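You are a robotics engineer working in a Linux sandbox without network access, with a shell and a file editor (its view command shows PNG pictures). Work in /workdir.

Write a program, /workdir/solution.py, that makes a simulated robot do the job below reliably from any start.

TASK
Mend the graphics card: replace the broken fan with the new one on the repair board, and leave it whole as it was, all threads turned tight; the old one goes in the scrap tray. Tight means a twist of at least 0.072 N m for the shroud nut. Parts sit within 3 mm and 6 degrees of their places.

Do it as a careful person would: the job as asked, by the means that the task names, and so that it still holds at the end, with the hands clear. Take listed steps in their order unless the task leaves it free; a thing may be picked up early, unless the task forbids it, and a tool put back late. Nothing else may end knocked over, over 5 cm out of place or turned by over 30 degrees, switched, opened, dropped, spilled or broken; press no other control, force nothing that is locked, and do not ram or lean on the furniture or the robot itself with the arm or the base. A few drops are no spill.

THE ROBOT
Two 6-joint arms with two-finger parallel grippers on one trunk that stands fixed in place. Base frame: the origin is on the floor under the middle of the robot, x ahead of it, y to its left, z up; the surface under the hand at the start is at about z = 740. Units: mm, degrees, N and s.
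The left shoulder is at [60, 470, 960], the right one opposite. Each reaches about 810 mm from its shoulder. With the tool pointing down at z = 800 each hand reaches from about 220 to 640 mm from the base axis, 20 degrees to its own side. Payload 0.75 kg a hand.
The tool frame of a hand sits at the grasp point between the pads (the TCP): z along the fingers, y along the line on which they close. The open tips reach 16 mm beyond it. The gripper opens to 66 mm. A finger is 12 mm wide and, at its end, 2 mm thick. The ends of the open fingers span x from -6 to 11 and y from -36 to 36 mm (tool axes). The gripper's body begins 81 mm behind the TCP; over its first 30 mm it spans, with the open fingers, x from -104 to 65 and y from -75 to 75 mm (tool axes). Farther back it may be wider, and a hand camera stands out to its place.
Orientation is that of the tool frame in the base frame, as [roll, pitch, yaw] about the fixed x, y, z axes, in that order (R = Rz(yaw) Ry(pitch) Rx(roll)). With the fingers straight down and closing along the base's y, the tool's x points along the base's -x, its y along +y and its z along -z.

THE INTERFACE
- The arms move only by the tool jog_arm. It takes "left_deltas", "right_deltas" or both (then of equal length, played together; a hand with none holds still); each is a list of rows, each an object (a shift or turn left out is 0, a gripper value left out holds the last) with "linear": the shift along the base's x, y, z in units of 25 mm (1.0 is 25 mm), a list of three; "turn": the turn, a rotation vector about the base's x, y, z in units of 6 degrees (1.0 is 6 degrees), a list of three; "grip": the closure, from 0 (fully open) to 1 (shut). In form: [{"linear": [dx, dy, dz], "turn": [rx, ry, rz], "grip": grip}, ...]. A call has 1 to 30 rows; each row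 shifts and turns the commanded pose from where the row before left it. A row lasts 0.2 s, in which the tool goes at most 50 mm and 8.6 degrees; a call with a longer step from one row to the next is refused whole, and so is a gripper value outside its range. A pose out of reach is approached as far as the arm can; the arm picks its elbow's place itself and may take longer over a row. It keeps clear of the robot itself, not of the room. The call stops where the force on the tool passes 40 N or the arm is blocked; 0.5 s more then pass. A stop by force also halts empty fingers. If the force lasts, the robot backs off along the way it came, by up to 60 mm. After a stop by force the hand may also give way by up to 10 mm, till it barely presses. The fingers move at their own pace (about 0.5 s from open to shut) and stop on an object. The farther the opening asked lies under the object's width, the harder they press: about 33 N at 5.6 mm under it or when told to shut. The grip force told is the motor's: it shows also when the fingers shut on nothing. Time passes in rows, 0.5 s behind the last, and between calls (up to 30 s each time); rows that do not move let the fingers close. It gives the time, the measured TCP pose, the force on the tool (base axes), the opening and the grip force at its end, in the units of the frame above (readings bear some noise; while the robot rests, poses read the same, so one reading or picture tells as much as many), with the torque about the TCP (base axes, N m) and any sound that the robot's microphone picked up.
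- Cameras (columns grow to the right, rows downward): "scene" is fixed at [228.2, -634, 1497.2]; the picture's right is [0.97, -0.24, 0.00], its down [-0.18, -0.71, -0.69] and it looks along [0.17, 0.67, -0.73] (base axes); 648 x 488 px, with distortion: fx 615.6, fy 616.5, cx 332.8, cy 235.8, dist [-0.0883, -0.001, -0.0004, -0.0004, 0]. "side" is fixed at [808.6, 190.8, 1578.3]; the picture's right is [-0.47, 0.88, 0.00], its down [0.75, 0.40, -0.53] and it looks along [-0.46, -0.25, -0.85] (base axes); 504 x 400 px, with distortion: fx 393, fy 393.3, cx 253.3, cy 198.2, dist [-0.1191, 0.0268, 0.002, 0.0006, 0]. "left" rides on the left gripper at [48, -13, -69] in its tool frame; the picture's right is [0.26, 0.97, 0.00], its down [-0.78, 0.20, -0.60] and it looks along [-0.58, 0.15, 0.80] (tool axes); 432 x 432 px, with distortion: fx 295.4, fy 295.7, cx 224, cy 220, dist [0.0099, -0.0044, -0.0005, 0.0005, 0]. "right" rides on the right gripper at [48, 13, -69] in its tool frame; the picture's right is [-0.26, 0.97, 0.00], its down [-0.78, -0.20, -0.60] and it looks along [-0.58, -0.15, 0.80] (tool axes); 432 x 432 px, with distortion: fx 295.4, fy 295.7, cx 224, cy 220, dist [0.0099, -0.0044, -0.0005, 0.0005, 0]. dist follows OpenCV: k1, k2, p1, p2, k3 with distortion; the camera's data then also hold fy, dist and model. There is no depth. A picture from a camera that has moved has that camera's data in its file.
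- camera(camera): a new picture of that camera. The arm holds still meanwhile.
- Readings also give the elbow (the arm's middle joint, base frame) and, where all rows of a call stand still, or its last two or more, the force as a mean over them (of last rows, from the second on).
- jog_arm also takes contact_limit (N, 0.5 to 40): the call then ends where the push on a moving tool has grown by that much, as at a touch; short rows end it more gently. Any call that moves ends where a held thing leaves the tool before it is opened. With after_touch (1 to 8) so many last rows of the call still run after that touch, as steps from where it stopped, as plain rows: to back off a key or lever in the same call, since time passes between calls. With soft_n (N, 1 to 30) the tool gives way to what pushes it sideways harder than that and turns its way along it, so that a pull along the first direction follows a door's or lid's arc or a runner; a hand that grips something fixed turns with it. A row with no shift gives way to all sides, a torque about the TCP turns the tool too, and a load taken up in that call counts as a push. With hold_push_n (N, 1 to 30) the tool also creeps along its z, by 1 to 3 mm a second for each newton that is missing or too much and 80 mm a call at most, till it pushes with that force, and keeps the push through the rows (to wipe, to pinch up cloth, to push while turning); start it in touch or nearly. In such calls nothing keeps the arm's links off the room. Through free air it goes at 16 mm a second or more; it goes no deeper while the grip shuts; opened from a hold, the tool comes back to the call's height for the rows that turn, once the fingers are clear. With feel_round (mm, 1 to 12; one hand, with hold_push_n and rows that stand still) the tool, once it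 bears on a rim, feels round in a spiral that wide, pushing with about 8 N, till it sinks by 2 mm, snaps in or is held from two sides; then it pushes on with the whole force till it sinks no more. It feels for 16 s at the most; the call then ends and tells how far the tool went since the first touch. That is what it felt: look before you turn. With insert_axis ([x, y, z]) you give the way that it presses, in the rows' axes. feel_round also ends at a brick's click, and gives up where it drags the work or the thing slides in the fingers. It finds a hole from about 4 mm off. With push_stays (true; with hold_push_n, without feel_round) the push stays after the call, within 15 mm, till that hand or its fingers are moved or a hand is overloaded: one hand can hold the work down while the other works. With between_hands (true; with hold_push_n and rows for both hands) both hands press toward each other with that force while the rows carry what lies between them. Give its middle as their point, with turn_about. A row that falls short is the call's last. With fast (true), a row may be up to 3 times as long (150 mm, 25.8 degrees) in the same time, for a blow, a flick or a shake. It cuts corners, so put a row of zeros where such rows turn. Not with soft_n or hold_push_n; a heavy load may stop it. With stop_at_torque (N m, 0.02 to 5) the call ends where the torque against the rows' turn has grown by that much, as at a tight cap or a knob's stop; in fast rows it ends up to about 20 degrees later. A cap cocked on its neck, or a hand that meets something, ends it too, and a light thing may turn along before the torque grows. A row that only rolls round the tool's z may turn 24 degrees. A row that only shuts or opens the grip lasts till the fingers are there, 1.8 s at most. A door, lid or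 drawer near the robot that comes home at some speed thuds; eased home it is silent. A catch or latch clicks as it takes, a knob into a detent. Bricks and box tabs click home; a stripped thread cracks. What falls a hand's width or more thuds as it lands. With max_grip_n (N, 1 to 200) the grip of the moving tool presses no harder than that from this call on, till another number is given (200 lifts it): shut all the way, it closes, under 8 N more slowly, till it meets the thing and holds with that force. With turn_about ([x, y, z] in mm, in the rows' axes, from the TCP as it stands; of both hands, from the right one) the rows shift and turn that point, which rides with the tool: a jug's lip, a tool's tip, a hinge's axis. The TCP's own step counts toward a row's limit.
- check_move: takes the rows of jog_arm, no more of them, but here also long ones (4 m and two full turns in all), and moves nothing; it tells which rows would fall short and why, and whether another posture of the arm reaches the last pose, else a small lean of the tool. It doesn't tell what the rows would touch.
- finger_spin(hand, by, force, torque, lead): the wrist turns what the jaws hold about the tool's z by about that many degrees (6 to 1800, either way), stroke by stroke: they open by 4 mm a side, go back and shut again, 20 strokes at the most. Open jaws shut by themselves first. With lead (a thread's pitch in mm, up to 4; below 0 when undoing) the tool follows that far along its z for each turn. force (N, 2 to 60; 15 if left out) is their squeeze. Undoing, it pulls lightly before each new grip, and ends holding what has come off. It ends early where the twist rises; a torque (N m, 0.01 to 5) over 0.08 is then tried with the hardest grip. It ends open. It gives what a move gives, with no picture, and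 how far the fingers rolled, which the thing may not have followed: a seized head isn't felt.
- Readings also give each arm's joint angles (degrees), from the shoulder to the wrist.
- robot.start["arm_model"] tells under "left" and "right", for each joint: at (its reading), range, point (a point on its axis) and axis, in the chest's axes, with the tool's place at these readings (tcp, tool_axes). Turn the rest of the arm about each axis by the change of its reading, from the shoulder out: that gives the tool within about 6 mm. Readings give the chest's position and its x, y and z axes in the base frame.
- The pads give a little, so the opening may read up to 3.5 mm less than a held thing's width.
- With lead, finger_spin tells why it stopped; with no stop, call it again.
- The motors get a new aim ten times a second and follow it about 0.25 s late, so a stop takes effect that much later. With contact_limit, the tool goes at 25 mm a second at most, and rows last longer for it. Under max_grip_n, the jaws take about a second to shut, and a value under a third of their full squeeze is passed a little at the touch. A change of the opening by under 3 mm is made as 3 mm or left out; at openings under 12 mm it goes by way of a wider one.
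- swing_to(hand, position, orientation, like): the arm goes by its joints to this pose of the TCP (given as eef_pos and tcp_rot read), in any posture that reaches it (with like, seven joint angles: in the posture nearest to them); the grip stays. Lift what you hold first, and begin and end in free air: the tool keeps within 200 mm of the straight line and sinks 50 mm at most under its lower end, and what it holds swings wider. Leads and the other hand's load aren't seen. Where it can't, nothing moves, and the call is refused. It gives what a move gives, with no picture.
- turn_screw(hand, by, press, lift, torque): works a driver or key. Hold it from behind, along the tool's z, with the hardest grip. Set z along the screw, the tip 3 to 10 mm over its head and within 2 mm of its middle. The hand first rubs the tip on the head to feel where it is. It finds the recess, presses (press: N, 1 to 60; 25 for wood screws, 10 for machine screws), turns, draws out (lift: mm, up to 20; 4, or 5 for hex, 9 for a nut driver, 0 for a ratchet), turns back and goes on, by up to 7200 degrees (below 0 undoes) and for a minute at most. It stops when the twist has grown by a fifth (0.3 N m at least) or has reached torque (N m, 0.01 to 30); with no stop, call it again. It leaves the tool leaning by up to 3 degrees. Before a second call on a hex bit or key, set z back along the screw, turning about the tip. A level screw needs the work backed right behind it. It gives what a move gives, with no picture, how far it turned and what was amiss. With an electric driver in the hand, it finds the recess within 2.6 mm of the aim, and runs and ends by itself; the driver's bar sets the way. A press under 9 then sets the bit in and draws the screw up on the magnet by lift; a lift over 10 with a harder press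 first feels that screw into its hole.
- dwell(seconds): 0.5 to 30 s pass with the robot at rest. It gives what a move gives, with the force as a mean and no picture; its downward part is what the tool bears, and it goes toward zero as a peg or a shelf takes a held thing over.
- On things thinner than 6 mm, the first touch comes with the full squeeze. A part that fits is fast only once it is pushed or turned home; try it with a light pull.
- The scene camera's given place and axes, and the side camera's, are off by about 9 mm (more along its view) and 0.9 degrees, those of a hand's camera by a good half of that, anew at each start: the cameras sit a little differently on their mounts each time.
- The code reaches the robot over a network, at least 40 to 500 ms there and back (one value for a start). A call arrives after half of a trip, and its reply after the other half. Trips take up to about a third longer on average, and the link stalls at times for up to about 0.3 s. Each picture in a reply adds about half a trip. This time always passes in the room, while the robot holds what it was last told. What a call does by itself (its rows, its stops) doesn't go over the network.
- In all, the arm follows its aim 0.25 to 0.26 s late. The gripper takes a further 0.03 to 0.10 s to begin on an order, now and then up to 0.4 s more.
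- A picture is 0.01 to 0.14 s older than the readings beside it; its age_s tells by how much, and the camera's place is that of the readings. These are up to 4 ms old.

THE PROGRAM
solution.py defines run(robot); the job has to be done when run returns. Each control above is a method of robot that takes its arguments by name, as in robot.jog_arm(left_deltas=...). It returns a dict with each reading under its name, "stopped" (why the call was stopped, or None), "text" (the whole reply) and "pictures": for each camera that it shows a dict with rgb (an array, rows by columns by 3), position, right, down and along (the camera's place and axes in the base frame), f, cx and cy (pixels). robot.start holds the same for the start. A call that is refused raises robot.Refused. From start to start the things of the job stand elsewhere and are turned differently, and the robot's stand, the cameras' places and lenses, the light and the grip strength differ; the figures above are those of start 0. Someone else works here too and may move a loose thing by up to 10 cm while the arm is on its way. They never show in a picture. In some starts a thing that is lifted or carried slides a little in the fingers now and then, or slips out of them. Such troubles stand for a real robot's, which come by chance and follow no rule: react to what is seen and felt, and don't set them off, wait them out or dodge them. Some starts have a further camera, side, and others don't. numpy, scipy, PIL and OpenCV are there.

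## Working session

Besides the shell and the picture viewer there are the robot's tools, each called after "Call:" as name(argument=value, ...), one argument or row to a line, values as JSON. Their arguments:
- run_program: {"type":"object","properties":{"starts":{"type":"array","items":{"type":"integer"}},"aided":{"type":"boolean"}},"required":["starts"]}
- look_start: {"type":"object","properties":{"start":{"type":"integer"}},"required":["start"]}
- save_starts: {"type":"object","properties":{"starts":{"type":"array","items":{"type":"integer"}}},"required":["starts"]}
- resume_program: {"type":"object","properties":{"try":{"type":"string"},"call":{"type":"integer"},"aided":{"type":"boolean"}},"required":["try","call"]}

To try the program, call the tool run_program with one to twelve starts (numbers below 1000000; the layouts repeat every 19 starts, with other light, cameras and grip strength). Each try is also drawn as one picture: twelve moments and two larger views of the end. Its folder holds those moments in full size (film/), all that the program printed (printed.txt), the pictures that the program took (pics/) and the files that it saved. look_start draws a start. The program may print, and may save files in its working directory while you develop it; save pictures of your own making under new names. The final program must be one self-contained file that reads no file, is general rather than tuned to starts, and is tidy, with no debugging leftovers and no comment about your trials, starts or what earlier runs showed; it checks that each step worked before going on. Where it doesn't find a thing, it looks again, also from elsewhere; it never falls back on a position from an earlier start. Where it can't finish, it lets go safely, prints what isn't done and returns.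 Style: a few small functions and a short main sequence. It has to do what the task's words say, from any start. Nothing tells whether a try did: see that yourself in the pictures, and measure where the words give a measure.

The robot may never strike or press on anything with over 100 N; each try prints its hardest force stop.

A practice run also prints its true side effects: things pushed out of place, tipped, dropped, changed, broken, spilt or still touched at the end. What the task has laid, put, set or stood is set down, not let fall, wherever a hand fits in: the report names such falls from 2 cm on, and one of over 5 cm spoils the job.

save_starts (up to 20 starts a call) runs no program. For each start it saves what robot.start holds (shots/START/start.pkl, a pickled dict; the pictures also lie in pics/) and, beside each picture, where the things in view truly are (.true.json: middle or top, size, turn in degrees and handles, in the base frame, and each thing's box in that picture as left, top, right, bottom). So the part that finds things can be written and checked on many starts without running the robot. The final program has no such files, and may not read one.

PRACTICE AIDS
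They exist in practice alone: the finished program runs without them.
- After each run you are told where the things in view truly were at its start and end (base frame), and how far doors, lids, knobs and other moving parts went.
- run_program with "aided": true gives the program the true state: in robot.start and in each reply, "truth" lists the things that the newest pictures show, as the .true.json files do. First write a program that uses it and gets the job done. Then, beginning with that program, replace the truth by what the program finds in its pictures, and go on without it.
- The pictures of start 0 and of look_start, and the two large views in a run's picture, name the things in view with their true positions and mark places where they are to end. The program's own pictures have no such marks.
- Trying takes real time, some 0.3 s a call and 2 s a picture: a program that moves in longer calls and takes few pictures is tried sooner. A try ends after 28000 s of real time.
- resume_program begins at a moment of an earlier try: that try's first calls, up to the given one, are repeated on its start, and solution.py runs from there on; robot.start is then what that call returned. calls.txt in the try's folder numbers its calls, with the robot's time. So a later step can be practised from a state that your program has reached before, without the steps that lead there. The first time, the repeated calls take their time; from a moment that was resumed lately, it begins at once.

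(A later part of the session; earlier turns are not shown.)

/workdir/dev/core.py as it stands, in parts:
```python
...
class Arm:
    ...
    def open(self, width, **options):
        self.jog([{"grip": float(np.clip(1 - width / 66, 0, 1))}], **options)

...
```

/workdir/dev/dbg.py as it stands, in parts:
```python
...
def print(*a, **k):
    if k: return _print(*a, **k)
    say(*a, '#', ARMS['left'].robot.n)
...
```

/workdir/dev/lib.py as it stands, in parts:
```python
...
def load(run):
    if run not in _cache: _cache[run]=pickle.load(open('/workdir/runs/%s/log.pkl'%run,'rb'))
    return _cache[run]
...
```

Call:
run_program(
  starts=[300,301,302,303,304,305,306,307,308,309,310,311],
  aided=false,
)

```text
start 300: the program ran to its end; ended at 986 s after 615 calls; force stops 0; side effects: none; picture: runs/040_start300/film.png
truly, at the start (base frame, mm): fan shroud middle [343.0, 22.0, 783.0], turned -90.0 degrees; fan middle [379.0, 263.0, 754.0], turned -80.0 degrees; fan middle [343.0, -9.0, 780.0], turned -90.0 degrees; shroud nut middle [343.0, 91.0, 799.0], turned -90.0 degrees; shroud nut middle [343.0, -47.0, 799.0], turned -90.0 degrees; broken fan middle [343.0, 53.0, 780.0], turned -90.0 degrees; scrap tray top [403.0, -213.0, 752.0], turned -90.0 degrees; graphics card middle [339.0, 23.0, 777.0], turned -90.0 degrees; repair board middle [363.0, 22.0, 752.0], turned -90.0 degrees; scrap tray middle [403.0, -213.0, 760.0], turned -90.0 degrees; graphics card leaflet middle [651.0, 148.0, 873.0], turned -85.0 degrees
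truly, at the end (base frame, mm): fan shroud middle [342.0, 21.0, 783.0], turned -90.0 degrees; fan middle [342.0, 53.0, 780.0], turned -90.0 degrees; fan middle [342.0, -9.0, 780.0], turned -90.0 degrees; shroud nut middle [343.0, 91.0, 799.0], turned -177.0 degrees; shroud nut middle [343.0, -47.0, 799.0], turned -119.0 degrees; broken fan middle [403.0, -212.0, 758.0], turned -89.0 degrees; scrap tray top [403.0, -213.0, 752.0], turned -90.0 degrees; scrap tray middle [403.0, -213.0, 760.0], turned -90.0 degrees; graphics card leaflet middle [651.0, 148.0, 873.0], turned -85.0 degrees; graphics card middle [339.0, 23.0, 777.0], turned -90.0 degrees; repair board middle [363.0, 22.0, 752.0], turned -90.0 degrees; yellow plug middle [512.0, -677.0, 745.0], turned -90.0 degrees

start 301: the program ran to its end; ended at 1075 s after 704 calls; force stops 0; side effects: none; picture: runs/040_start301/film.png
truly, at the start (base frame, mm): fan shroud middle [393.0, -28.0, 783.0], turned -90.0 degrees; fan middle [324.0, 187.0, 754.0], turned -175.0 degrees; fan middle [393.0, -59.0, 780.0], turned -90.0 degrees; shroud nut middle [393.0, 41.0, 799.0], turned -90.0 degrees; shroud nut middle [393.0, -97.0, 799.0], turned -90.0 degrees; broken fan middle [393.0, 3.0, 780.0], turned -90.0 degrees; scrap tray top [453.0, -263.0, 752.0], turned -90.0 degrees; graphics card middle [389.0, -27.0, 777.0], turned -90.0 degrees; repair board middle [413.0, -28.0, 752.0], turned -90.0 degrees; scrap tray middle [453.0, -263.0, 760.0], turned -90.0 degrees
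truly, at the end (base frame, mm): fan shroud middle [394.0, -27.0, 783.0], turned -90.0 degrees; fan middle [393.0, 3.0, 780.0], turned -180.0 degrees; fan middle [393.0, -58.0, 780.0], turned -90.0 degrees; shroud nut middle [392.0, 41.0, 799.0], turned 169.0 degrees; shroud nut middle [393.0, -97.0, 799.0], turned -114.0 degrees; broken fan middle [454.0, -262.0, 758.0], turned -90.0 degrees; scrap tray top [453.0, -263.0, 752.0], turned -90.0 degrees; scrap tray middle [453.0, -263.0, 760.0], turned -90.0 degrees; graphics card middle [389.0, -27.0, 777.0], turned -90.0 degrees; repair board middle [413.0, -28.0, 752.0], turned -90.0 degrees; yellow plug middle [562.0, -727.0, 745.0], turned -90.0 degrees
the shroud is not where it was

start 302: the program ran to its end; ended at 1016 s after 647 calls; force stops 0; side effects: none; picture: runs/040_start302/film.png
truly, at the start (base frame, mm): fan shroud middle [343.0, 22.0, 783.0], turned -90.0 degrees; fan middle [297.0, 249.0, 754.0], turned 96.0 degrees; fan middle [343.0, -9.0, 780.0], turned -90.0 degrees; shroud nut middle [343.0, 91.0, 799.0], turned -90.0 degrees; shroud nut middle [343.0, -47.0, 799.0], turned -90.0 degrees; broken fan middle [343.0, 53.0, 780.0], turned -90.0 degrees; scrap tray top [403.0, -213.0, 752.0], turned -90.0 degrees; scrap tray middle [403.0, -213.0, 760.0], turned -90.0 degrees; graphics card middle [339.0, 23.0, 777.0], turned -90.0 degrees; repair board middle [363.0, 22.0, 752.0], turned -90.0 degrees; graphics card leaflet middle [650.0, -80.0, 873.0], turned -87.0 degrees
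truly, at the end (base frame, mm): fan shroud middle [344.0, 24.0, 783.0], turned -90.0 degrees; fan middle [344.0, 54.0, 780.0], turned 90.0 degrees; fan middle [343.0, -9.0, 780.0], turned -90.0 degrees; shroud nut middle [344.0, 92.0, 799.0], turned 176.0 degrees; shroud nut middle [343.0, -46.0, 799.0], turned -112.0 degrees; broken fan middle [403.0, -213.0, 758.0], turned -90.0 degrees; scrap tray top [403.0, -212.0, 752.0], turned -90.0 degrees; scrap tray middle [403.0, -212.0, 760.0], turned -90.0 degrees; graphics card middle [339.0, 24.0, 777.0], turned -90.0 degrees; graphics card leaflet middle [650.0, -80.0, 873.0], turned -87.0 degrees; repair board middle [363.0, 23.0, 752.0], turned -90.0 degrees; yellow plug middle [513.0, -677.0, 745.0], turned -90.0 degrees
the shroud is not where it was

start 303: the program ran to its end; ended at 1016 s after 626 calls; force stops 0; side effects: none; picture: runs/040_start303/film.png
truly, at the start (base frame, mm): fan shroud middle [393.0, 72.0, 783.0], turned -90.0 degrees; fan middle [398.0, 269.0, 754.0], turned -97.0 degrees; fan middle [393.0, 41.0, 780.0], turned -90.0 degrees; shroud nut middle [393.0, 141.0, 799.0], turned -90.0 degrees; shroud nut middle [393.0, 3.0, 799.0], turned -90.0 degrees; broken fan middle [393.0, 103.0, 780.0], turned -90.0 degrees; scrap tray top [453.0, -163.0, 752.0], turned -90.0 degrees; graphics card middle [389.0, 73.0, 777.0], turned -90.0 degrees; repair board middle [413.0, 72.0, 752.0], turned -90.0 degrees; scrap tray middle [453.0, -163.0, 760.0], turned -90.0 degrees
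truly, at the end (base frame, mm): fan shroud middle [394.0, 73.0, 783.0], turned -90.0 degrees; fan middle [393.0, 103.0, 780.0], turned -90.0 degrees; fan middle [393.0, 42.0, 780.0], turned -90.0 degrees; shroud nut middle [393.0, 141.0, 799.0], turned 161.0 degrees; shroud nut middle [393.0, 3.0, 799.0], turned -171.0 degrees; broken fan middle [454.0, -162.0, 758.0], turned -90.0 degrees; scrap tray top [453.0, -163.0, 752.0], turned -90.0 degrees; scrap tray middle [453.0, -163.0, 760.0], turned -90.0 degrees; graphics card middle [389.0, 73.0, 777.0], turned -90.0 degrees; repair board middle [413.0, 72.0, 752.0], turned -90.0 degrees; graphics card leaflet middle [697.0, 120.0, 873.0], turned -86.0 degrees; yellow plug middle [562.0, -627.0, 745.0], turned -90.0 degrees

start 304: the program ran to its end; ended at 1069 s after 629 calls; force stops 0; side effects: none; picture: runs/040_start304/film.png
truly, at the start (base frame, mm): fan shroud middle [443.0, -28.0, 783.0], turned -90.0 degrees; fan middle [350.0, 172.0, 754.0], turned 0.0 degrees; fan middle [443.0, -59.0, 780.0], turned -90.0 degrees; shroud nut middle [443.0, 41.0, 799.0], turned -90.0 degrees; shroud nut middle [443.0, -97.0, 799.0], turned -90.0 degrees; broken fan middle [443.0, 3.0, 780.0], turned -90.0 degrees; scrap tray top [503.0, -263.0, 752.0], turned -90.0 degrees; graphics card middle [439.0, -27.0, 777.0], turned -90.0 degrees; repair board middle [463.0, -28.0, 752.0], turned -90.0 degrees; scrap tray middle [503.0, -263.0, 760.0], turned -90.0 degrees
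truly, at the end (base frame, mm): fan shroud middle [443.0, -28.0, 783.0], turned -90.0 degrees; fan middle [442.0, 2.0, 780.0], turned 0.0 degrees; fan middle [442.0, -60.0, 780.0], turned -90.0 degrees; shroud nut middle [443.0, 40.0, 799.0], turned 169.0 degrees; shroud nut middle [442.0, -98.0, 799.0], turned -102.0 degrees; broken fan middle [502.0, -261.0, 758.0], turned -90.0 degrees; scrap tray top [503.0, -263.0, 752.0], turned -90.0 degrees; scrap tray middle [503.0, -263.0, 760.0], turned -90.0 degrees; graphics card middle [439.0, -28.0, 777.0], turned -90.0 degrees; repair board middle [463.0, -28.0, 752.0], turned -90.0 degrees; graphics card leaflet middle [744.0, 26.0, 873.0], turned -86.0 degrees

start 305: the program ran to its end; ended at 1174 s after 751 calls; force stops 0; side effects: none; picture: runs/040_start305/film.png
truly, at the start (base frame, mm): fan shroud middle [393.0, -28.0, 783.0], turned -90.0 degrees; fan middle [314.0, 160.0, 754.0], turned 169.0 degrees; fan middle [393.0, -59.0, 780.0], turned -90.0 degrees; shroud nut middle [393.0, 41.0, 799.0], turned -90.0 degrees; shroud nut middle [393.0, -97.0, 799.0], turned -90.0 degrees; broken fan middle [393.0, 3.0, 780.0], turned -90.0 degrees; scrap tray top [453.0, -263.0, 752.0], turned -90.0 degrees; graphics card middle [389.0, -27.0, 777.0], turned -90.0 degrees; repair board middle [413.0, -28.0, 752.0], turned -90.0 degrees; scrap tray middle [453.0, -263.0, 760.0], turned -90.0 degrees
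truly, at the end (base frame, mm): fan shroud middle [393.0, -27.0, 783.0], turned -90.0 degrees; fan middle [393.0, 3.0, 780.0], turned 180.0 degrees; fan middle [393.0, -58.0, 780.0], turned -90.0 degrees; shroud nut middle [393.0, 41.0, 799.0], turned -180.0 degrees; shroud nut middle [393.0, -97.0, 799.0], turned -116.0 degrees; broken fan middle [452.0, -263.0, 758.0], turned -90.0 degrees; scrap tray top [453.0, -263.0, 752.0], turned -90.0 degrees; scrap tray middle [453.0, -263.0, 760.0], turned -90.0 degrees; graphics card middle [389.0, -27.0, 777.0], turned -90.0 degrees; repair board middle [413.0, -28.0, 752.0], turned -90.0 degrees; yellow plug middle [562.0, -727.0, 745.0], turned -90.0 degrees
the left nut is not tight
the left nut is not tight
the left nut is not tight
the left nut is not tight
the left nut is not tight
the left nut is not tight
not done: fasten left nut

start 306: the program ran to its end; ended at 972 s after 604 calls; force stops 0; side effects: none; picture: runs/040_start306/film.png
truly, at the start (base frame, mm): fan shroud middle [343.0, -128.0, 783.0], turned -90.0 degrees; fan middle [296.0, 137.0, 754.0], turned -26.0 degrees; fan middle [343.0, -159.0, 780.0], turned -90.0 degrees; shroud nut middle [343.0, -59.0, 799.0], turned -90.0 degrees; shroud nut middle [343.0, -197.0, 799.0], turned -90.0 degrees; broken fan middle [343.0, -97.0, 780.0], turned -90.0 degrees; scrap tray top [403.0, -363.0, 752.0], turned -90.0 degrees; graphics card middle [339.0, -127.0, 777.0], turned -90.0 degrees; repair board middle [363.0, -128.0, 752.0], turned -90.0 degrees; scrap tray middle [403.0, -363.0, 760.0], turned -90.0 degrees; graphics card leaflet middle [658.0, -157.0, 873.0], turned -86.0 degrees
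truly, at the end (base frame, mm): fan shroud middle [343.0, -128.0, 783.0], turned -90.0 degrees; fan middle [342.0, -98.0, 780.0], turned 0.0 degrees; fan middle [342.0, -160.0, 780.0], turned -90.0 degrees; shroud nut middle [343.0, -59.0, 799.0], turned -114.0 degrees; shroud nut middle [343.0, -197.0, 799.0], turned -115.0 degrees; broken fan middle [403.0, -363.0, 758.0], turned -90.0 degrees; scrap tray top [403.0, -363.0, 752.0], turned -90.0 degrees; scrap tray middle [403.0, -363.0, 760.0], turned -90.0 degrees; graphics card middle [339.0, -127.0, 777.0], turned -90.0 degrees; repair board middle [363.0, -128.0, 752.0], turned -90.0 degrees; yellow plug middle [512.0, -827.0, 745.0], turned -90.0 degrees; graphics card leaflet middle [658.0, -157.0, 873.0], turned -86.0 degrees

start 307: the program ran to its end; ended at 1124 s after 602 calls; force stops 0; side effects: none; picture: runs/040_start307/film.png
truly, at the start (base frame, mm): fan shroud middle [443.0, -28.0, 783.0], turned -90.0 degrees; fan middle [371.0, 229.0, 754.0], turned -86.0 degrees; fan middle [443.0, -59.0, 780.0], turned -90.0 degrees; shroud nut middle [443.0, 41.0, 799.0], turned -90.0 degrees; shroud nut middle [443.0, -97.0, 799.0], turned -90.0 degrees; broken fan middle [443.0, 3.0, 780.0], turned -90.0 degrees; scrap tray top [503.0, -263.0, 752.0], turned -90.0 degrees; graphics card middle [439.0, -27.0, 777.0], turned -90.0 degrees; repair board middle [463.0, -28.0, 752.0], turned -90.0 degrees; scrap tray middle [503.0, -263.0, 760.0], turned -90.0 degrees
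truly, at the end (base frame, mm): fan shroud middle [443.0, -27.0, 783.0], turned -90.0 degrees; fan middle [443.0, 3.0, 780.0], turned -90.0 degrees; fan middle [443.0, -60.0, 780.0], turned -90.0 degrees; shroud nut middle [443.0, 41.0, 799.0], turned 156.0 degrees; shroud nut middle [443.0, -97.0, 799.0], turned -111.0 degrees; broken fan middle [504.0, -262.0, 758.0], turned -90.0 degrees; scrap tray top [503.0, -263.0, 752.0], turned -90.0 degrees; scrap tray middle [503.0, -263.0, 760.0], turned -90.0 degrees; graphics card middle [439.0, -27.0, 777.0], turned -90.0 degrees; repair board middle [463.0, -28.0, 752.0], turned -90.0 degrees; yellow plug middle [612.0, -727.0, 745.0], turned -90.0 degrees

start 308: the program ran to its end; ended at 1020 s after 691 calls; force stops 0; side effects: none; picture: runs/040_start308/film.png
truly, at the start (base frame, mm): fan shroud middle [393.0, 72.0, 783.0], turned -90.0 degrees; fan middle [391.0, 295.0, 754.0], turned 53.0 degrees; fan middle [393.0, 41.0, 780.0], turned -90.0 degrees; shroud nut middle [393.0, 141.0, 799.0], turned -90.0 degrees; shroud nut middle [393.0, 3.0, 799.0], turned -90.0 degrees; broken fan middle [393.0, 103.0, 780.0], turned -90.0 degrees; scrap tray top [453.0, -163.0, 752.0], turned -90.0 degrees; graphics card middle [389.0, 73.0, 777.0], turned -90.0 degrees; repair board middle [413.0, 72.0, 752.0], turned -90.0 degrees; scrap tray middle [453.0, -163.0, 760.0], turned -90.0 degrees
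truly, at the end (base frame, mm): fan shroud middle [394.0, 72.0, 783.0], turned -90.0 degrees; fan middle [393.0, 103.0, 780.0], turned 90.0 degrees; fan middle [393.0, 41.0, 780.0], turned -90.0 degrees; shroud nut middle [393.0, 141.0, 799.0], turned 161.0 degrees; shroud nut middle [393.0, 3.0, 799.0], turned 156.0 degrees; broken fan middle [454.0, -161.0, 758.0], turned -90.0 degrees; scrap tray top [453.0, -163.0, 752.0], turned -90.0 degrees; scrap tray middle [453.0, -163.0, 760.0], turned -90.0 degrees; graphics card middle [389.0, 73.0, 777.0], turned -90.0 degrees; repair board middle [413.0, 72.0, 752.0], turned -90.0 degrees; graphics card leaflet middle [729.0, -23.0, 873.0], turned -79.0 degrees
the broken fan is not where it was

start 309: the program ran to its end; ended at 731 s after 428 calls; force stops 2, the hardest at 52 N; side effects: gpu was pushed out of place; gpu is still touched; picture: runs/040_start309/film.png
truly, at the start (base frame, mm): fan shroud middle [393.0, 22.0, 783.0], turned -90.0 degrees; fan middle [391.0, 253.0, 754.0], turned 130.0 degrees; fan middle [393.0, -9.0, 780.0], turned -90.0 degrees; shroud nut middle [393.0, 91.0, 799.0], turned -90.0 degrees; shroud nut middle [393.0, -47.0, 799.0], turned -90.0 degrees; broken fan middle [393.0, 53.0, 780.0], turned -90.0 degrees; scrap tray top [453.0, -213.0, 752.0], turned -90.0 degrees; graphics card middle [389.0, 23.0, 777.0], turned -90.0 degrees; repair board middle [413.0, 22.0, 752.0], turned -90.0 degrees; scrap tray middle [453.0, -213.0, 760.0], turned -90.0 degrees; graphics card leaflet middle [731.0, 59.0, 873.0], turned -75.0 degrees
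truly, at the end (base frame, mm): fan shroud middle [493.0, 101.0, 754.0], turned -90.0 degrees; fan middle [392.0, 255.0, 754.0], turned 130.0 degrees; fan middle [308.0, -4.0, 770.0], turned -86.0 degrees; shroud nut middle [392.0, 151.0, 758.0], turned 175.0 degrees; shroud nut middle [394.0, -115.0, 756.0], turned -169.0 degrees; broken fan middle [304.0, 56.0, 770.0], turned -86.0 degrees; scrap tray top [453.0, -211.0, 752.0], turned -90.0 degrees; graphics card middle [302.0, 27.0, 767.0], turned -86.0 degrees; repair board middle [414.0, 24.0, 752.0], turned -90.0 degrees; scrap tray middle [453.0, -211.0, 760.0], turned -90.0 degrees; graphics card leaflet middle [731.0, 59.0, 873.0], turned -75.0 degrees
the right arm was held up
the right arm was held up
the right arm was held up
the right arm was held up
the right arm was held up
the right arm was held up
not done: scrap broken fan
the right arm was held up
the right arm was held up
the right arm was held up
the right arm was held up
the right arm was held up
the right arm was held up
not done: install new fan
not done: install shroud
not done: fasten left nut
not done: fasten right nut
the right arm was held up
the right arm was held up
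the right arm was held up
the right arm was held up
the right arm was held up
the right arm was held up

start 310: the program ran to its end; ended at 1142 s after 643 calls; force stops 0; side effects: none; picture: runs/040_start310/film.png
truly, at the start (base frame, mm): fan shroud middle [393.0, -78.0, 783.0], turned -90.0 degrees; fan middle [419.0, 149.0, 754.0], turned 145.0 degrees; fan middle [393.0, -109.0, 780.0], turned -90.0 degrees; shroud nut middle [393.0, -9.0, 799.0], turned -90.0 degrees; shroud nut middle [393.0, -147.0, 799.0], turned -90.0 degrees; broken fan middle [393.0, -47.0, 780.0], turned -90.0 degrees; scrap tray top [453.0, -313.0, 752.0], turned -90.0 degrees; graphics card middle [389.0, -77.0, 777.0], turned -90.0 degrees; repair board middle [413.0, -78.0, 752.0], turned -90.0 degrees; scrap tray middle [453.0, -313.0, 760.0], turned -90.0 degrees; graphics card leaflet middle [730.0, 15.0, 873.0], turned -104.0 degrees
truly, at the end (base frame, mm): fan shroud middle [393.0, -78.0, 783.0], turned -90.0 degrees; fan middle [393.0, -48.0, 780.0], turned 180.0 degrees; fan middle [393.0, -110.0, 780.0], turned -90.0 degrees; shroud nut middle [392.0, -10.0, 799.0], turned -116.0 degrees; shroud nut middle [392.0, -148.0, 799.0], turned -111.0 degrees; broken fan middle [455.0, -312.0, 758.0], turned -90.0 degrees; scrap tray top [453.0, -313.0, 752.0], turned -90.0 degrees; scrap tray middle [453.0, -313.0, 760.0], turned -90.0 degrees; graphics card middle [388.0, -78.0, 777.0], turned -90.0 degrees; repair board middle [413.0, -78.0, 752.0], turned -90.0 degrees; graphics card leaflet middle [730.0, 15.0, 873.0], turned -104.0 degrees; yellow plug middle [562.0, -777.0, 745.0], turned -90.0 degrees

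start 311: the program ran to its end; ended at 1077 s after 666 calls; force stops 0; side effects: none; picture: runs/040_start311/film.png
truly, at the start (base frame, mm): fan shroud middle [393.0, 72.0, 783.0], turned -90.0 degrees; fan middle [348.0, 295.0, 754.0], turned -71.0 degrees; fan middle [393.0, 41.0, 780.0], turned -90.0 degrees; shroud nut middle [393.0, 141.0, 799.0], turned -90.0 degrees; shroud nut middle [393.0, 3.0, 799.0], turned -90.0 degrees; broken fan middle [393.0, 103.0, 780.0], turned -90.0 degrees; scrap tray top [453.0, -163.0, 752.0], turned -90.0 degrees; graphics card middle [389.0, 73.0, 777.0], turned -90.0 degrees; repair board middle [413.0, 72.0, 752.0], turned -90.0 degrees; scrap tray middle [453.0, -163.0, 760.0], turned -90.0 degrees; graphics card leaflet middle [723.0, 119.0, 873.0], turned -78.0 degrees
truly, at the end (base frame, mm): fan shroud middle [393.0, 73.0, 783.0], turned -90.0 degrees; fan middle [392.0, 104.0, 780.0], turned -90.0 degrees; fan middle [392.0, 42.0, 780.0], turned -90.0 degrees; shroud nut middle [393.0, 142.0, 799.0], turned 160.0 degrees; shroud nut middle [392.0, 4.0, 799.0], turned -174.0 degrees; broken fan middle [452.0, -162.0, 758.0], turned -90.0 degrees; scrap tray top [453.0, -162.0, 752.0], turned -90.0 degrees; scrap tray middle [453.0, -162.0, 760.0], turned -90.0 degrees; graphics card middle [389.0, 74.0, 777.0], turned -90.0 degrees; repair board middle [413.0, 72.0, 752.0], turned -90.0 degrees; yellow plug middle [562.0, -627.0, 745.0], turned -90.0 degrees
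```

View /workdir/runs/040_start309/film.png

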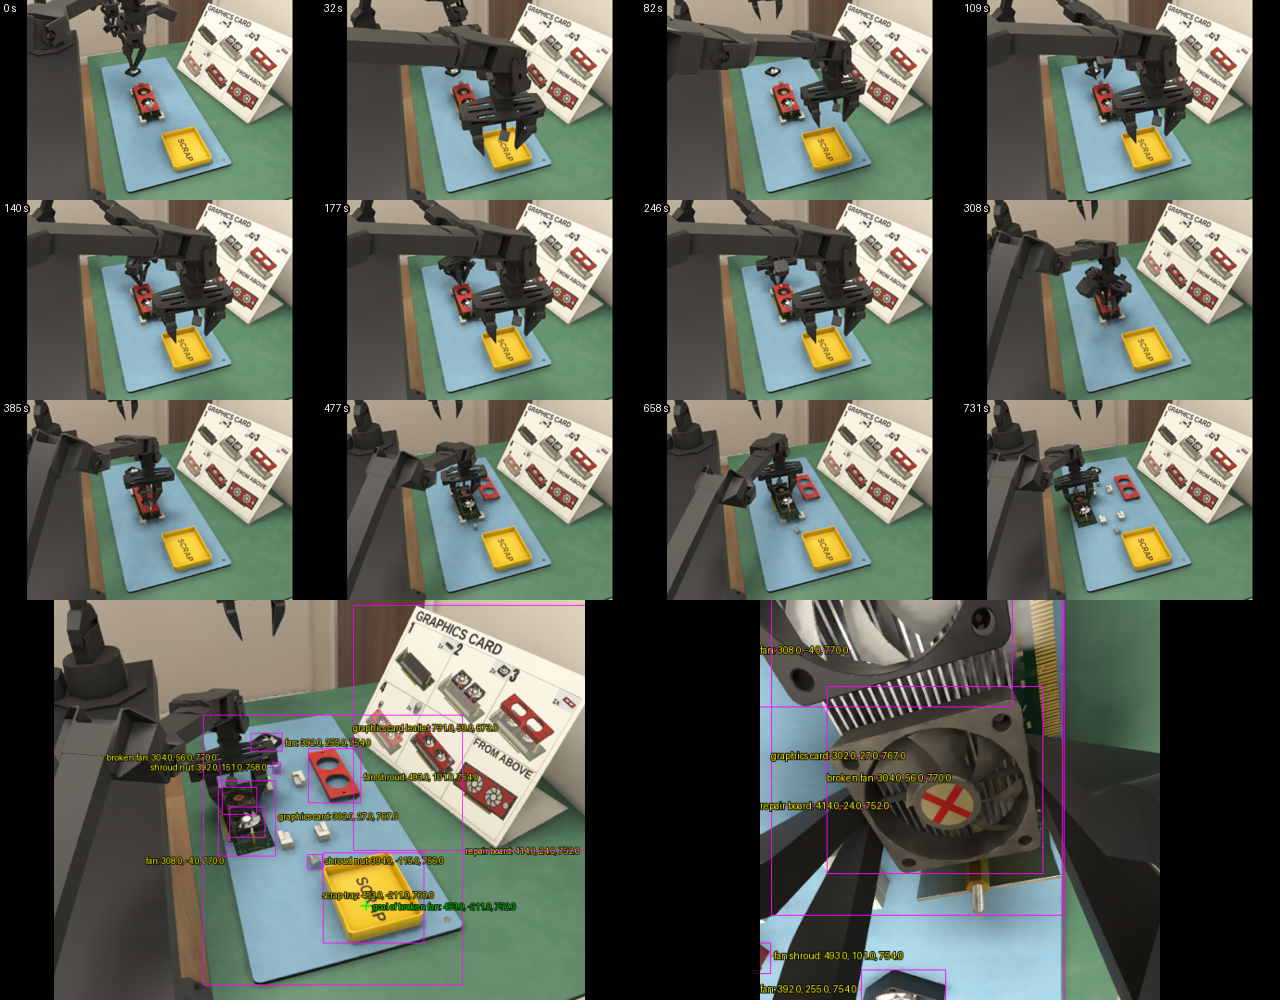

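```bash
cd /workdir/runs/040_start309 && ls; ls pics | wc -l; ls pics | tail -30; wc calls.txt; sed -n 290,300p calls.txt | cut -c1-400
```

```text
calls.txt
film
film.png
pics
printed.txt
solution.py
178
405_right.json
405_right.png
408_right.json
408_right.png
414_right.json
414_right.png
416_right.json
416_right.png
422_right.json
422_right.png
432_right.json
432_right.png
438_right.json
438_right.png
444_right.json
444_right.png
446_right.json
446_right.png
452_right.json
452_right.png
455_right.json
455_right.png
461_right.json
461_right.png
463_right.json
463_right.png
469_right.json
469_right.png
471_right.json
471_right.png
 428 1712 8314 calls.txt
290 500.1 s camera
291 504.5 s jog_arm
292 505.9 s jog_arm
293 507.1 s jog_arm
294 508.3 s jog_arm
295 510.2 s jog_arm
296 511.4 s jog_arm
297 511.7 s camera
298 515.0 s jog_arm
299 515.3 s camera
300 518.8 s jog_arm
```

```bash
cd /workdir/runs/040_start309 && cat pics/471_right.json | head -c 900; echo; for f in $(ls pics/*.json | tail -22); do python3 -c "
import json,sys; d=json.load(open('$f')); print('$f', d.get('time'), d['position'])"; done; sed -n 268,428p calls.txt | awk '{printf "%s:%s:%s ", $1,$2,substr($4,1,3)}'; ls film
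```

```text
{"position": [287.4, 12.2, 851.7], "right": [-0.9842, 0.1747, -0.0273], "down": [0.121, 0.7781, 0.6163], "along": [0.129, 0.6033, -0.787], "f": 295.4, "cx": 224.0, "cy": 220.0, "fy": 295.7, "dist": [0.0099, -0.0044, -0.0005, 0.0005, 0], "model": "radial", "age_s": 0.086}
pics/374_right.json None [285.5, 0.4, 844.3]
pics/380_right.json None [288.5, 7.4, 851.2]
pics/382_right.json None [287.5, 2.3, 848.2]
pics/389_right.json None [289.0, 6.2, 851.3]
pics/391_right.json None [287.6, 2.4, 849.2]
pics/397_right.json None [290.0, 6.6, 851.9]
pics/399_right.json None [287.4, 4.1, 849.0]
pics/405_right.json None [288.0, 7.2, 850.8]
pics/408_right.json None [287.9, 4.8, 851.0]
pics/414_right.json None [291.0, 6.6, 851.1]
pics/416_right.json None [282.6, 4.8, 850.2]
pics/422_right.json None [284.4, 2.7, 848.5]
pics/432_right.json None [368.1, -4.0, 878.8]
pics/438_right.json None [285.6, 7.9, 850.8]
pics/444_right.json None [290.3, 14.2, 852.9]
pics/446_right.json None [287.0, 7.8, 850.4]
pics/452_right.json None [287.3, 6.5, 851.4]
pics/455_right.json None [287.7, 11.6, 849.7]
pics/461_right.json None [290.0, 13.8, 856.6]
pics/463_right.json None [287.0, 7.6, 851.1]
pics/469_right.json None [287.8, 8.8, 851.2]
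pics/471_right.json None [287.4, 12.2, 851.7]
268:466.4:jog 269:466.6:cam 270:469.1:jog 271:469.4:cam 272:472.2:jog 273:472.5:cam 274:474.8:jog 275:475.1:cam 276:477.4:jog 277:479.0:jog 278:481.3:jog 279:482.6:jog 280:482.9:cam 281:486.8:jog 282:488.3:jog 283:490.3:jog 284:491.7:jog 285:492.0:cam 286:496.1:jog 287:497.4:jog 288:498.6:jog 289:499.8:jog 290:500.1:cam 291:504.5:jog 292:505.9:jog 293:507.1:jog 294:508.3:jog 295:510.2:jog 296:511.4:jog 297:511.7:cam 298:515.0:jog 299:515.3:cam 300:518.8:jog 301:520.1:jog 302:521.6:jog 303:523.0:jog 304:524.8:jog 305:525.1:cam 306:528.1:jog 307:528.4:cam 308:532.2:jog 309:533.6:jog 310:535.0:jog 311:536.4:jog 312:538.3:jog 313:538.6:cam 314:541.9:jog 315:542.1:cam 316:546.2:jog 317:547.5:jog 318:549.0:jog 319:550.4:jog 320:552.1:jog 321:552.4:cam 322:555.7:jog 323:556.0:cam 324:559.9:jog 325:561.3:jog 326:562.7:jog 327:564.1:jog 328:565.8:jog 329:566.2:cam 330:569.7:jog 331:569.9:cam 332:573.6:jog 333:575.0:jog 334:576.4:jog 335:577.8:jog 336:579.8:jog 337:580.0:cam 338:583.1:jog 339:583.3:cam 340:587.2:jog 341:588.6:jog 342:590.0:jog 343:591.4:jog 344:593.1:jog 345:593.3:cam 346:597.0:jog 347:597.4:cam 348:601.0:jog 349:602.4:jog 350:603.8:jog 351:605.3:jog 352:607.1:jog 353:607.4:cam 354:610.9:jog 355:611.2:cam 356:614.5:jog 357:615.8:jog 358:617.4:jog 359:618.8:jog 360:620.4:jog 361:620.8:cam 362:623.8:jog 363:624.0:cam 364:627.7:jog 365:629.3:jog 366:630.7:jog 367:632.1:jog 368:633.7:jog 369:634.0:cam 370:637.4:jog 371:637.6:cam 372:641.8:jog 373:643.2:jog 374:644.6:jog 375:646.0:jog 376:647.6:jog 377:647.8:cam 378:651.1:jog 379:652.2:jog 380:653.4:jog 381:654.8:jog 382:656.5:jog 383:658.0:jog 384:659.4:jog 385:660.8:jog 386:661.1:cam 387:664.2:jog 388:665.9:jog 389:667.0:jog 390:668.4:jog 391:669.6:jog 392:669.8:cam 393:673.7:jog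 394:675.1:jog 395:676.5:jog 396:677.9:jog 397:679.8:jog 398:680.0:cam 399:683.2:jog 400:683.5:cam 401:686.8:jog 402:688.2:jog 403:689.6:jog 404:691.0:jog 405:692.6:jog 406:692.9:cam 407:696.0:jog 408:696.3:cam 409:700.2:jog 410:701.6:jog 411:702.9:jog 412:704.3:jog 413:706.0:jog 414:706.2:cam 415:709.8:jog 416:710.1:cam 417:713.7:jog 418:715.2:jog 419:716.6:jog 420:718.0:jog 421:719.6:jog 422:719.9:cam 423:722.9:jog 424:723.2:cam 425:727.1:jog 426:728.5:jog 427:729.9:jog 428:731.3:jog 00_0s.png
01_32s.png
02_82s.png
03_109s.png
04_140s.png
05_177s.png
06_246s.png
07_308s.png
08_385s.png
09_477s.png
10_658s.png
11_731s.png
```

```bash
cd /workdir && cat > dev/mp.py <<'EOF'
import sys,glob,json,cv2,numpy as np
run=sys.argv[1]; a,b=int(sys.argv[2]),int(sys.argv[3]); cols=int(sys.argv[4]) if len(sys.argv)>4 else 4
d='/workdir/runs/'+run
cams=[int(l.split()[0]) for l in open(d+'/calls.txt') if 'camera' in l]
pics=[p for p in sorted(glob.glob(d+'/pics/*.png')) if not p.split('/')[-1].startswith('000')]
print(len(cams),len(pics)); ims=[]
for n,p in zip(cams,pics):
    if a<=n<=b:
        im=cv2.imread(p); pos=json.load(open(p[:-3]+'json'))['position']; cv2.putText(im,'%d %s'%(n,pos),(4,16),0,0.55,(255,0,255),2); ims.append(im)
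W=np.zeros((432*((len(ims)+cols-1)//cols),432*cols,3),np.uint8)
for k,i in enumerate(ims): W[k//cols*432:k//cols*432+432,k%cols*432:k%cols*432+432]=i
cv2.imwrite('/workdir/dev/o.png',W)
EOF
python3 dev/mp.py 040_start309 240 297
```

```text
85 85
```

View /workdir/dev/o.png

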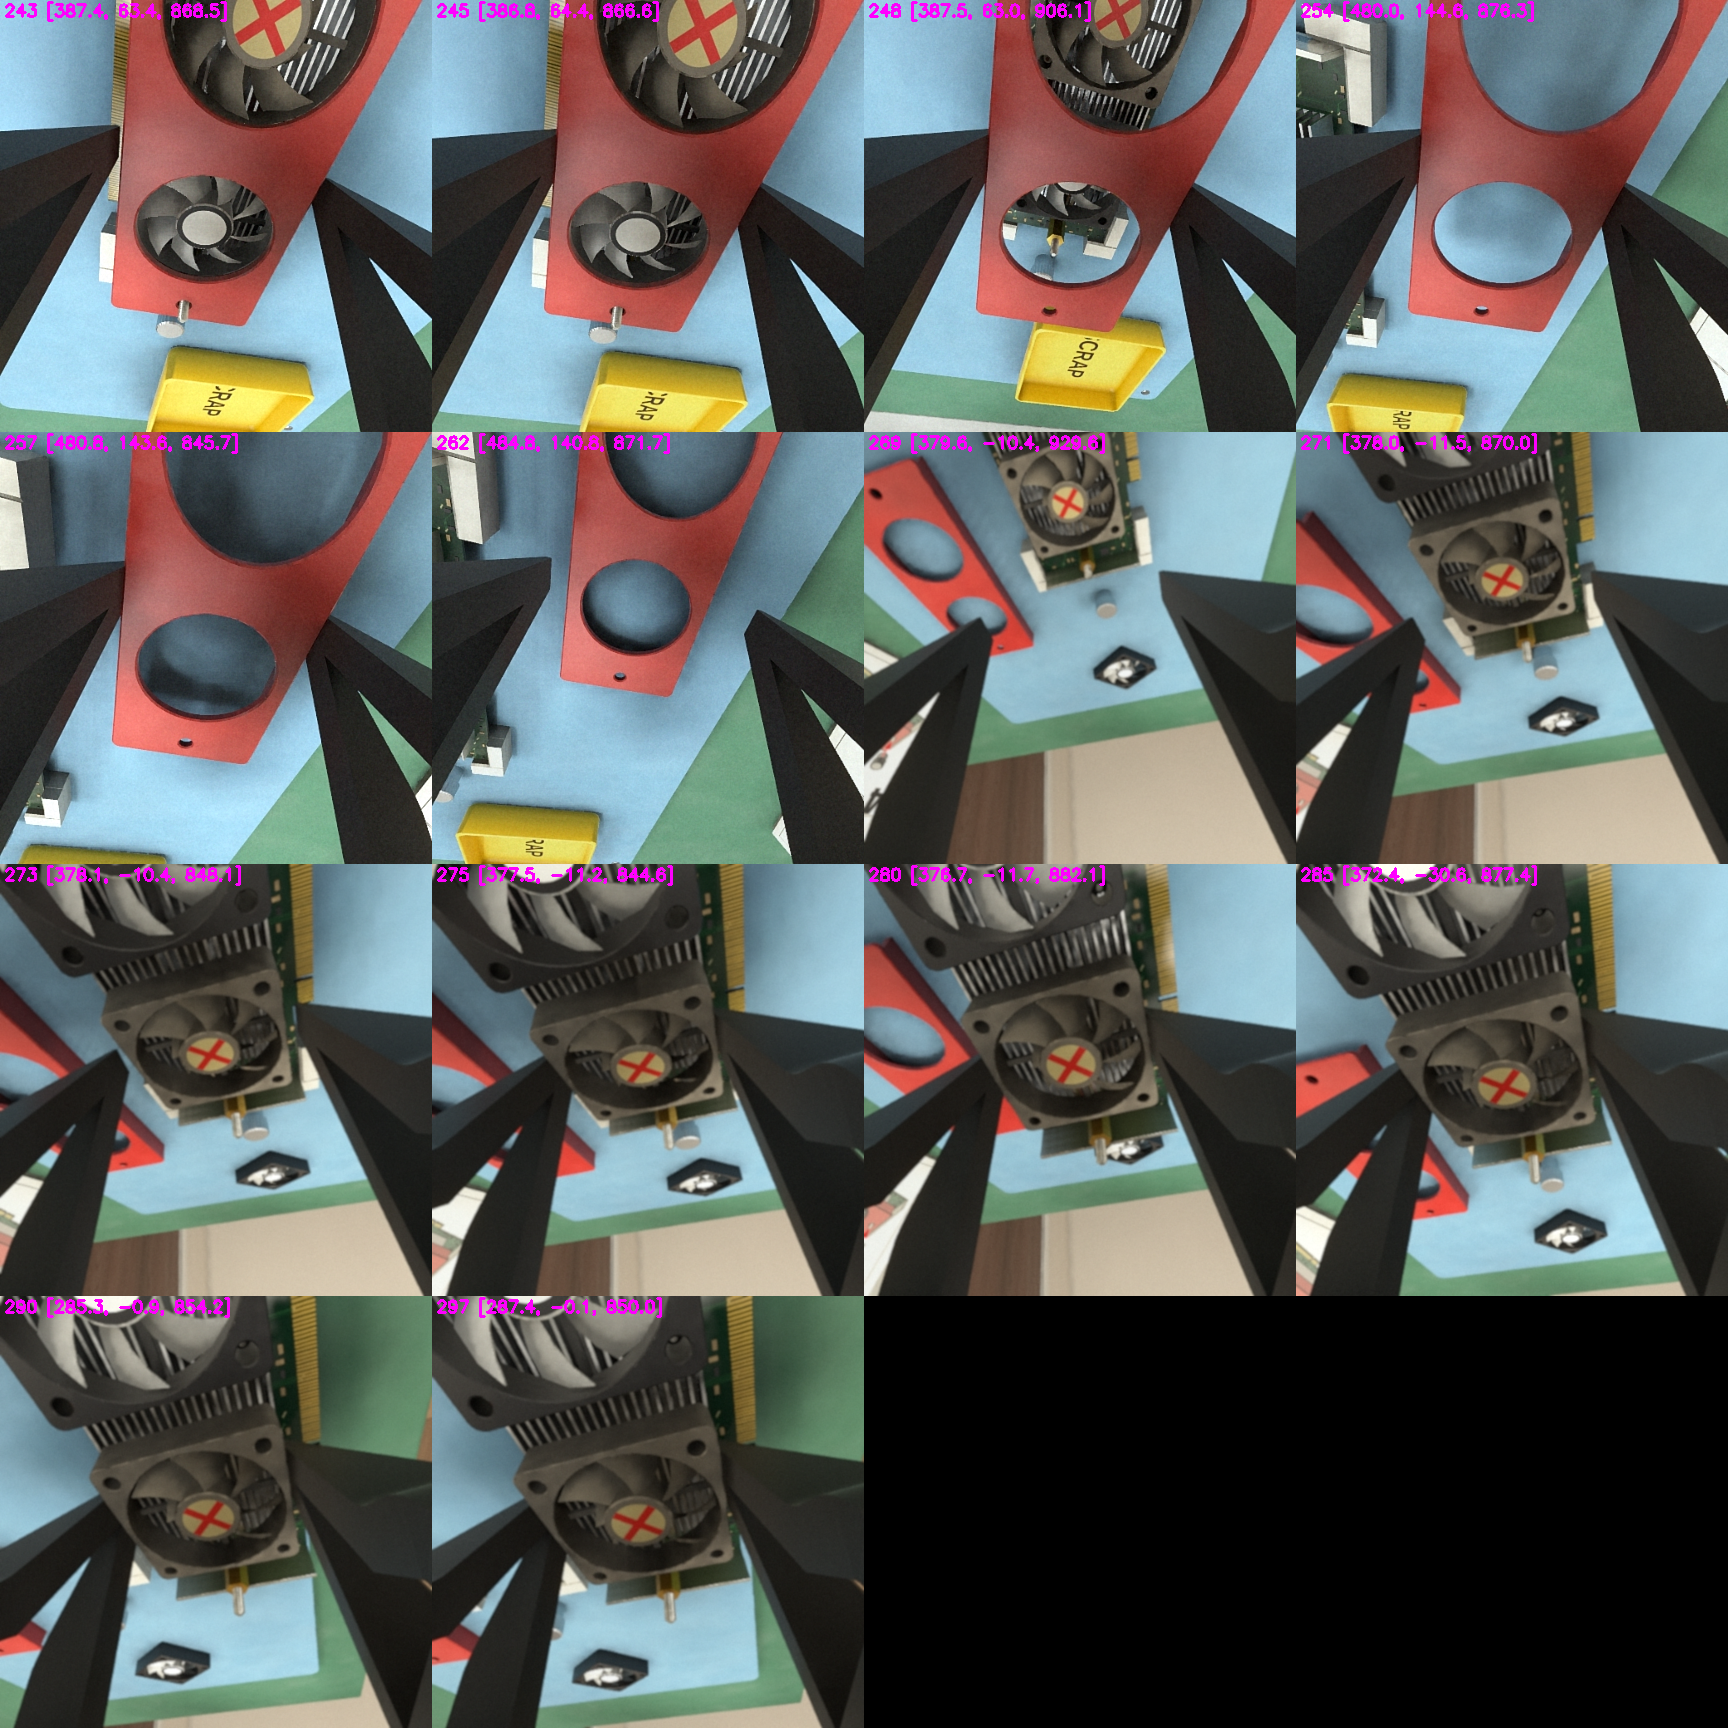

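```bash
cd /workdir && cp solution.py dev/final_040.py && cat > solution.py <<'EOF'
import numpy as np
def show(tag, r):
    print(tag, r['time'], r['right_eef_pos'], r['right_tcp_rot'], r['right_width'], r['right_grasp_force'], r['right_ft_force'], r['right_joint angles'])
    for t in r.get('truth', []):
        if 'fan' in t['name'] or 'card' in t['name']: print('   ', {k: v for k, v in t.items() if k in ('name', 'centre', 'size', 'tilt')})
def run(robot):
    show('start', robot.start)
    print(robot.start['text'])
    show('dwell', robot.dwell(seconds=1))
    show('cam', robot.camera(camera='right'))
    robot.camera(camera='left')
    robot.camera(camera='scene')
EOF
```

```text
(no output)
```

Call:
resume_program(
  try="040_start309",
  call=274,
  aided=true,
)

```text
start 309: the program crashed; ended at 477 s after 2 calls; force stops 0; side effects: gpu is still touched; gpu fan old is still touched; picture: runs/041_start309/film.png
truly, at the start (base frame, mm): fan shroud middle [393.0, 22.0, 783.0], turned -90.0 degrees; fan middle [391.0, 253.0, 754.0], turned 130.0 degrees; fan middle [393.0, -9.0, 780.0], turned -90.0 degrees; shroud nut middle [393.0, 91.0, 799.0], turned -90.0 degrees; shroud nut middle [393.0, -47.0, 799.0], turned -90.0 degrees; broken fan middle [393.0, 53.0, 780.0], turned -90.0 degrees; scrap tray top [453.0, -213.0, 752.0], turned -90.0 degrees; graphics card middle [389.0, 23.0, 777.0], turned -90.0 degrees; repair board middle [413.0, 22.0, 752.0], turned -90.0 degrees; scrap tray middle [453.0, -213.0, 760.0], turned -90.0 degrees; graphics card leaflet middle [731.0, 59.0, 873.0], turned -75.0 degrees
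truly, at the end (base frame, mm): fan shroud middle [492.0, 99.0, 754.0], turned -90.0 degrees; fan middle [391.0, 253.0, 754.0], turned 130.0 degrees; fan middle [393.0, -9.0, 780.0], turned -90.0 degrees; shroud nut middle [391.0, 149.0, 758.0], turned 175.0 degrees; shroud nut middle [393.0, -101.0, 758.0], turned -106.0 degrees; broken fan middle [393.0, 53.0, 780.0], turned -90.0 degrees; scrap tray top [453.0, -213.0, 752.0], turned -90.0 degrees; graphics card middle [389.0, 23.0, 777.0], turned -90.0 degrees; repair board middle [413.0, 22.0, 752.0], turned -90.0 degrees; scrap tray middle [453.0, -213.0, 760.0], turned -90.0 degrees; graphics card leaflet middle [731.0, 59.0, 873.0], turned -75.0 degrees
: [50.0, 50.0, 12.0], 'tilt': 0}
    {'name': 'broken fan', 'centre': [393.0, 53.0, 780.0], 'size': [50.0, 50.0, 12.0], 'tilt': 0}
    {'name': 'graphics card', 'centre': [389.0, 23.0, 777.0], 'size': [170.0, 72.0, 39.0], 'tilt': 0}
    {'name': 'graphics card leaflet', 'centre': [731.0, 59.0, 873.0], 'size': [420.0, 193.0, 265.0], 'tilt': 0}
time: 474.8
left_eef_pos: [413.1, 373.6, 956.1]
left_tcp_rot: [-178.6, 1.5, 89.8]
left_ft_force: [7.3, -2.3, -1.9]
left_mean force: [8.11, -2.22, -1.57]
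left_wrist_torque: [-0.12, -0.24, 0.03]
left_width: 66.0
left_grasp_force: 0.1
left_joint angles: [14.3, 5.1, 0.0, 104.0, 1.9, 71.9, -76.6]
left_elbow: [143.2, 449.1, 1254.0]
right_eef_pos: [390.5, 55.6, 793.1]
right_tcp_rot: [-178.4, 17.0, -87.5]
right_ft_force: [-2.6, -3.9, 0.8]
right_mean force: [-3.03, -4.37, 1.63]
right_wrist_torque: [0.1, -0.25, -0.01]
right_width: 49.7
right_grasp_force: 18.6
right_joint angles: [55.0, 57.0, 0.0, 50.3, 10.4, 58.6, -41.7]
right_elbow: [222.9, -236.9, 1073.1]
right joints allow a turn about the tool's z of: [210.0, -130.0]
chest position: [0.1, 0.2, 960.0]
chest axes: [[1.0, 0.0, 0.0], [0.0, 1.0, 0.0], [0.0, 0.0, 1.0]]
dwell 476.6 [390.5, 55.6, 793.1] [-178.4, 17.0, -87.5] 49.7 18.0 [-2.6, -4.7, 0.8] [55.0, 57.0, 0.0, 50.3, 10.4, 58.6, -41.7]
    {'name': 'fan shroud', 'centre': [492.0, 99.0, 754.0], 'size': [156.0, 58.0, 13.0], 'tilt': 0}
    {'name': 'fan', 'centre': [391.0, 253.0, 754.0], 'size': [50.0, 50.0, 12.0], 'tilt': 0}
    {'name': 'fan', 'centre': [393.0, -9.0, 780.0], 'size': [50.0, 50.0, 12.0], 'tilt': 0}
    {'name': 'broken fan', 'centre': [393.0, 53.0, 780.0], 'size': [50.0, 50.0, 12.0], 'tilt': 0}
    {'name': 'graphics card', 'centre': [389.0, 23.0, 777.0], 'size': [170.0, 72.0, 39.0], 'tilt': 0}
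    {'name': 'graphics card leaflet', 'centre': [731.0, 59.0, 873.0], 'size': [420.0, 193.0, 265.0], 'tilt': 0}
Traceback (most recent call last):
  File "solution.py", line 10, in run
    show('cam', robot.camera(camera='right'))
    ~~~~^^^^^^^^^^^^^^^^^^^^^^^^^^^^^^^^^^^^^
  File "solution.py", line 3, in show
    print(tag, r['time'], r['right_eef_pos'], r['right_tcp_rot'], r['right_width'], r['right_grasp_force'], r['right_ft_force'], r['right_joint angles'])
               ~^^^^^^^^
KeyError: 'time'
```

Call:
resume_program(
  try="040_start309",
  call=272,
  aided=true,
)

```text
start 309: the program crashed; ended at 474 s after 2 calls; force stops 0; side effects: none; picture: runs/042_start309/film.png
truly, at the start (base frame, mm): fan shroud middle [393.0, 22.0, 783.0], turned -90.0 degrees; fan middle [391.0, 253.0, 754.0], turned 130.0 degrees; fan middle [393.0, -9.0, 780.0], turned -90.0 degrees; shroud nut middle [393.0, 91.0, 799.0], turned -90.0 degrees; shroud nut middle [393.0, -47.0, 799.0], turned -90.0 degrees; broken fan middle [393.0, 53.0, 780.0], turned -90.0 degrees; scrap tray top [453.0, -213.0, 752.0], turned -90.0 degrees; graphics card middle [389.0, 23.0, 777.0], turned -90.0 degrees; repair board middle [413.0, 22.0, 752.0], turned -90.0 degrees; scrap tray middle [453.0, -213.0, 760.0], turned -90.0 degrees; graphics card leaflet middle [731.0, 59.0, 873.0], turned -75.0 degrees
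truly, at the end (base frame, mm): fan shroud middle [492.0, 99.0, 754.0], turned -90.0 degrees; fan middle [391.0, 253.0, 754.0], turned 130.0 degrees; fan middle [393.0, -9.0, 780.0], turned -90.0 degrees; shroud nut middle [391.0, 149.0, 758.0], turned 175.0 degrees; shroud nut middle [393.0, -101.0, 758.0], turned -106.0 degrees; broken fan middle [393.0, 53.0, 780.0], turned -90.0 degrees; scrap tray top [453.0, -213.0, 752.0], turned -90.0 degrees; graphics card middle [389.0, 23.0, 777.0], turned -90.0 degrees; repair board middle [413.0, 22.0, 752.0], turned -90.0 degrees; scrap tray middle [453.0, -213.0, 760.0], turned -90.0 degrees; graphics card leaflet middle [731.0, 59.0, 873.0], turned -75.0 degrees
50.0, 12.0], 'tilt': 0}
    {'name': 'fan', 'centre': [393.0, -9.0, 780.0], 'size': [50.0, 50.0, 12.0], 'tilt': 0}
    {'name': 'broken fan', 'centre': [393.0, 53.0, 780.0], 'size': [50.0, 50.0, 12.0], 'tilt': 0}
    {'name': 'graphics card', 'centre': [389.0, 23.0, 777.0], 'size': [170.0, 72.0, 39.0], 'tilt': 0}
    {'name': 'graphics card leaflet', 'centre': [731.0, 59.0, 873.0], 'size': [420.0, 193.0, 265.0], 'tilt': 0}
time: 472.2
left_eef_pos: [413.1, 373.6, 956.1]
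left_tcp_rot: [-178.6, 1.5, 89.8]
left_ft_force: [7.3, -2.3, -1.9]
left_wrist_torque: [-0.08, -0.25, 0.01]
left_width: 66.0
left_grasp_force: 0.0
left_joint angles: [14.3, 5.1, 0.0, 104.0, 1.9, 71.9, -76.6]
left_elbow: [143.0, 449.0, 1254.1]
right_eef_pos: [391.7, 57.1, 797.1]
right_tcp_rot: [-178.0, 17.4, -87.4]
right_ft_force: [-0.1, 0.4, 3.0]
right_wrist_torque: [-0.19, 0.07, 0.05]
right_width: 61.4
right_grasp_force: 0.0
right_joint angles: [55.0, 56.7, 0.0, 50.3, 10.4, 58.4, -41.7]
right_elbow: [223.1, -238.0, 1074.9]
right joints allow a turn about the tool's z of: [210.0, -130.0]
chest position: [0.1, 0.2, 960.0]
chest axes: [[1.0, 0.0, 0.0], [0.0, 1.0, 0.0], [0.0, 0.0, 1.0]]
dwell 474.0 [391.7, 57.1, 797.1] [-178.0, 17.4, -87.4] 61.4 0.0 [0.4, 0.6, 2.9] [55.0, 56.7, 0.0, 50.3, 10.4, 58.4, -41.7]
    {'name': 'fan shroud', 'centre': [492.0, 99.0, 754.0], 'size': [156.0, 58.0, 13.0], 'tilt': 0}
    {'name': 'fan', 'centre': [391.0, 253.0, 754.0], 'size': [50.0, 50.0, 12.0], 'tilt': 0}
    {'name': 'fan', 'centre': [393.0, -9.0, 780.0], 'size': [50.0, 50.0, 12.0], 'tilt': 0}
    {'name': 'broken fan', 'centre': [393.0, 53.0, 780.0], 'size': [50.0, 50.0, 12.0], 'tilt': 0}
    {'name': 'graphics card', 'centre': [389.0, 23.0, 777.0], 'size': [170.0, 72.0, 39.0], 'tilt': 0}
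    {'name': 'graphics card leaflet', 'centre': [731.0, 59.0, 873.0], 'size': [420.0, 193.0, 265.0], 'tilt': 0}
Traceback (most recent call last):
  File "solution.py", line 10, in run
    show('cam', robot.camera(camera='right'))
    ~~~~^^^^^^^^^^^^^^^^^^^^^^^^^^^^^^^^^^^^^
  File "solution.py", line 3, in show
    print(tag, r['time'], r['right_eef_pos'], r['right_tcp_rot'], r['right_width'], r['right_grasp_force'], r['right_ft_force'], r['right_joint angles'])
               ~^^^^^^^^
KeyError: 'time'
```

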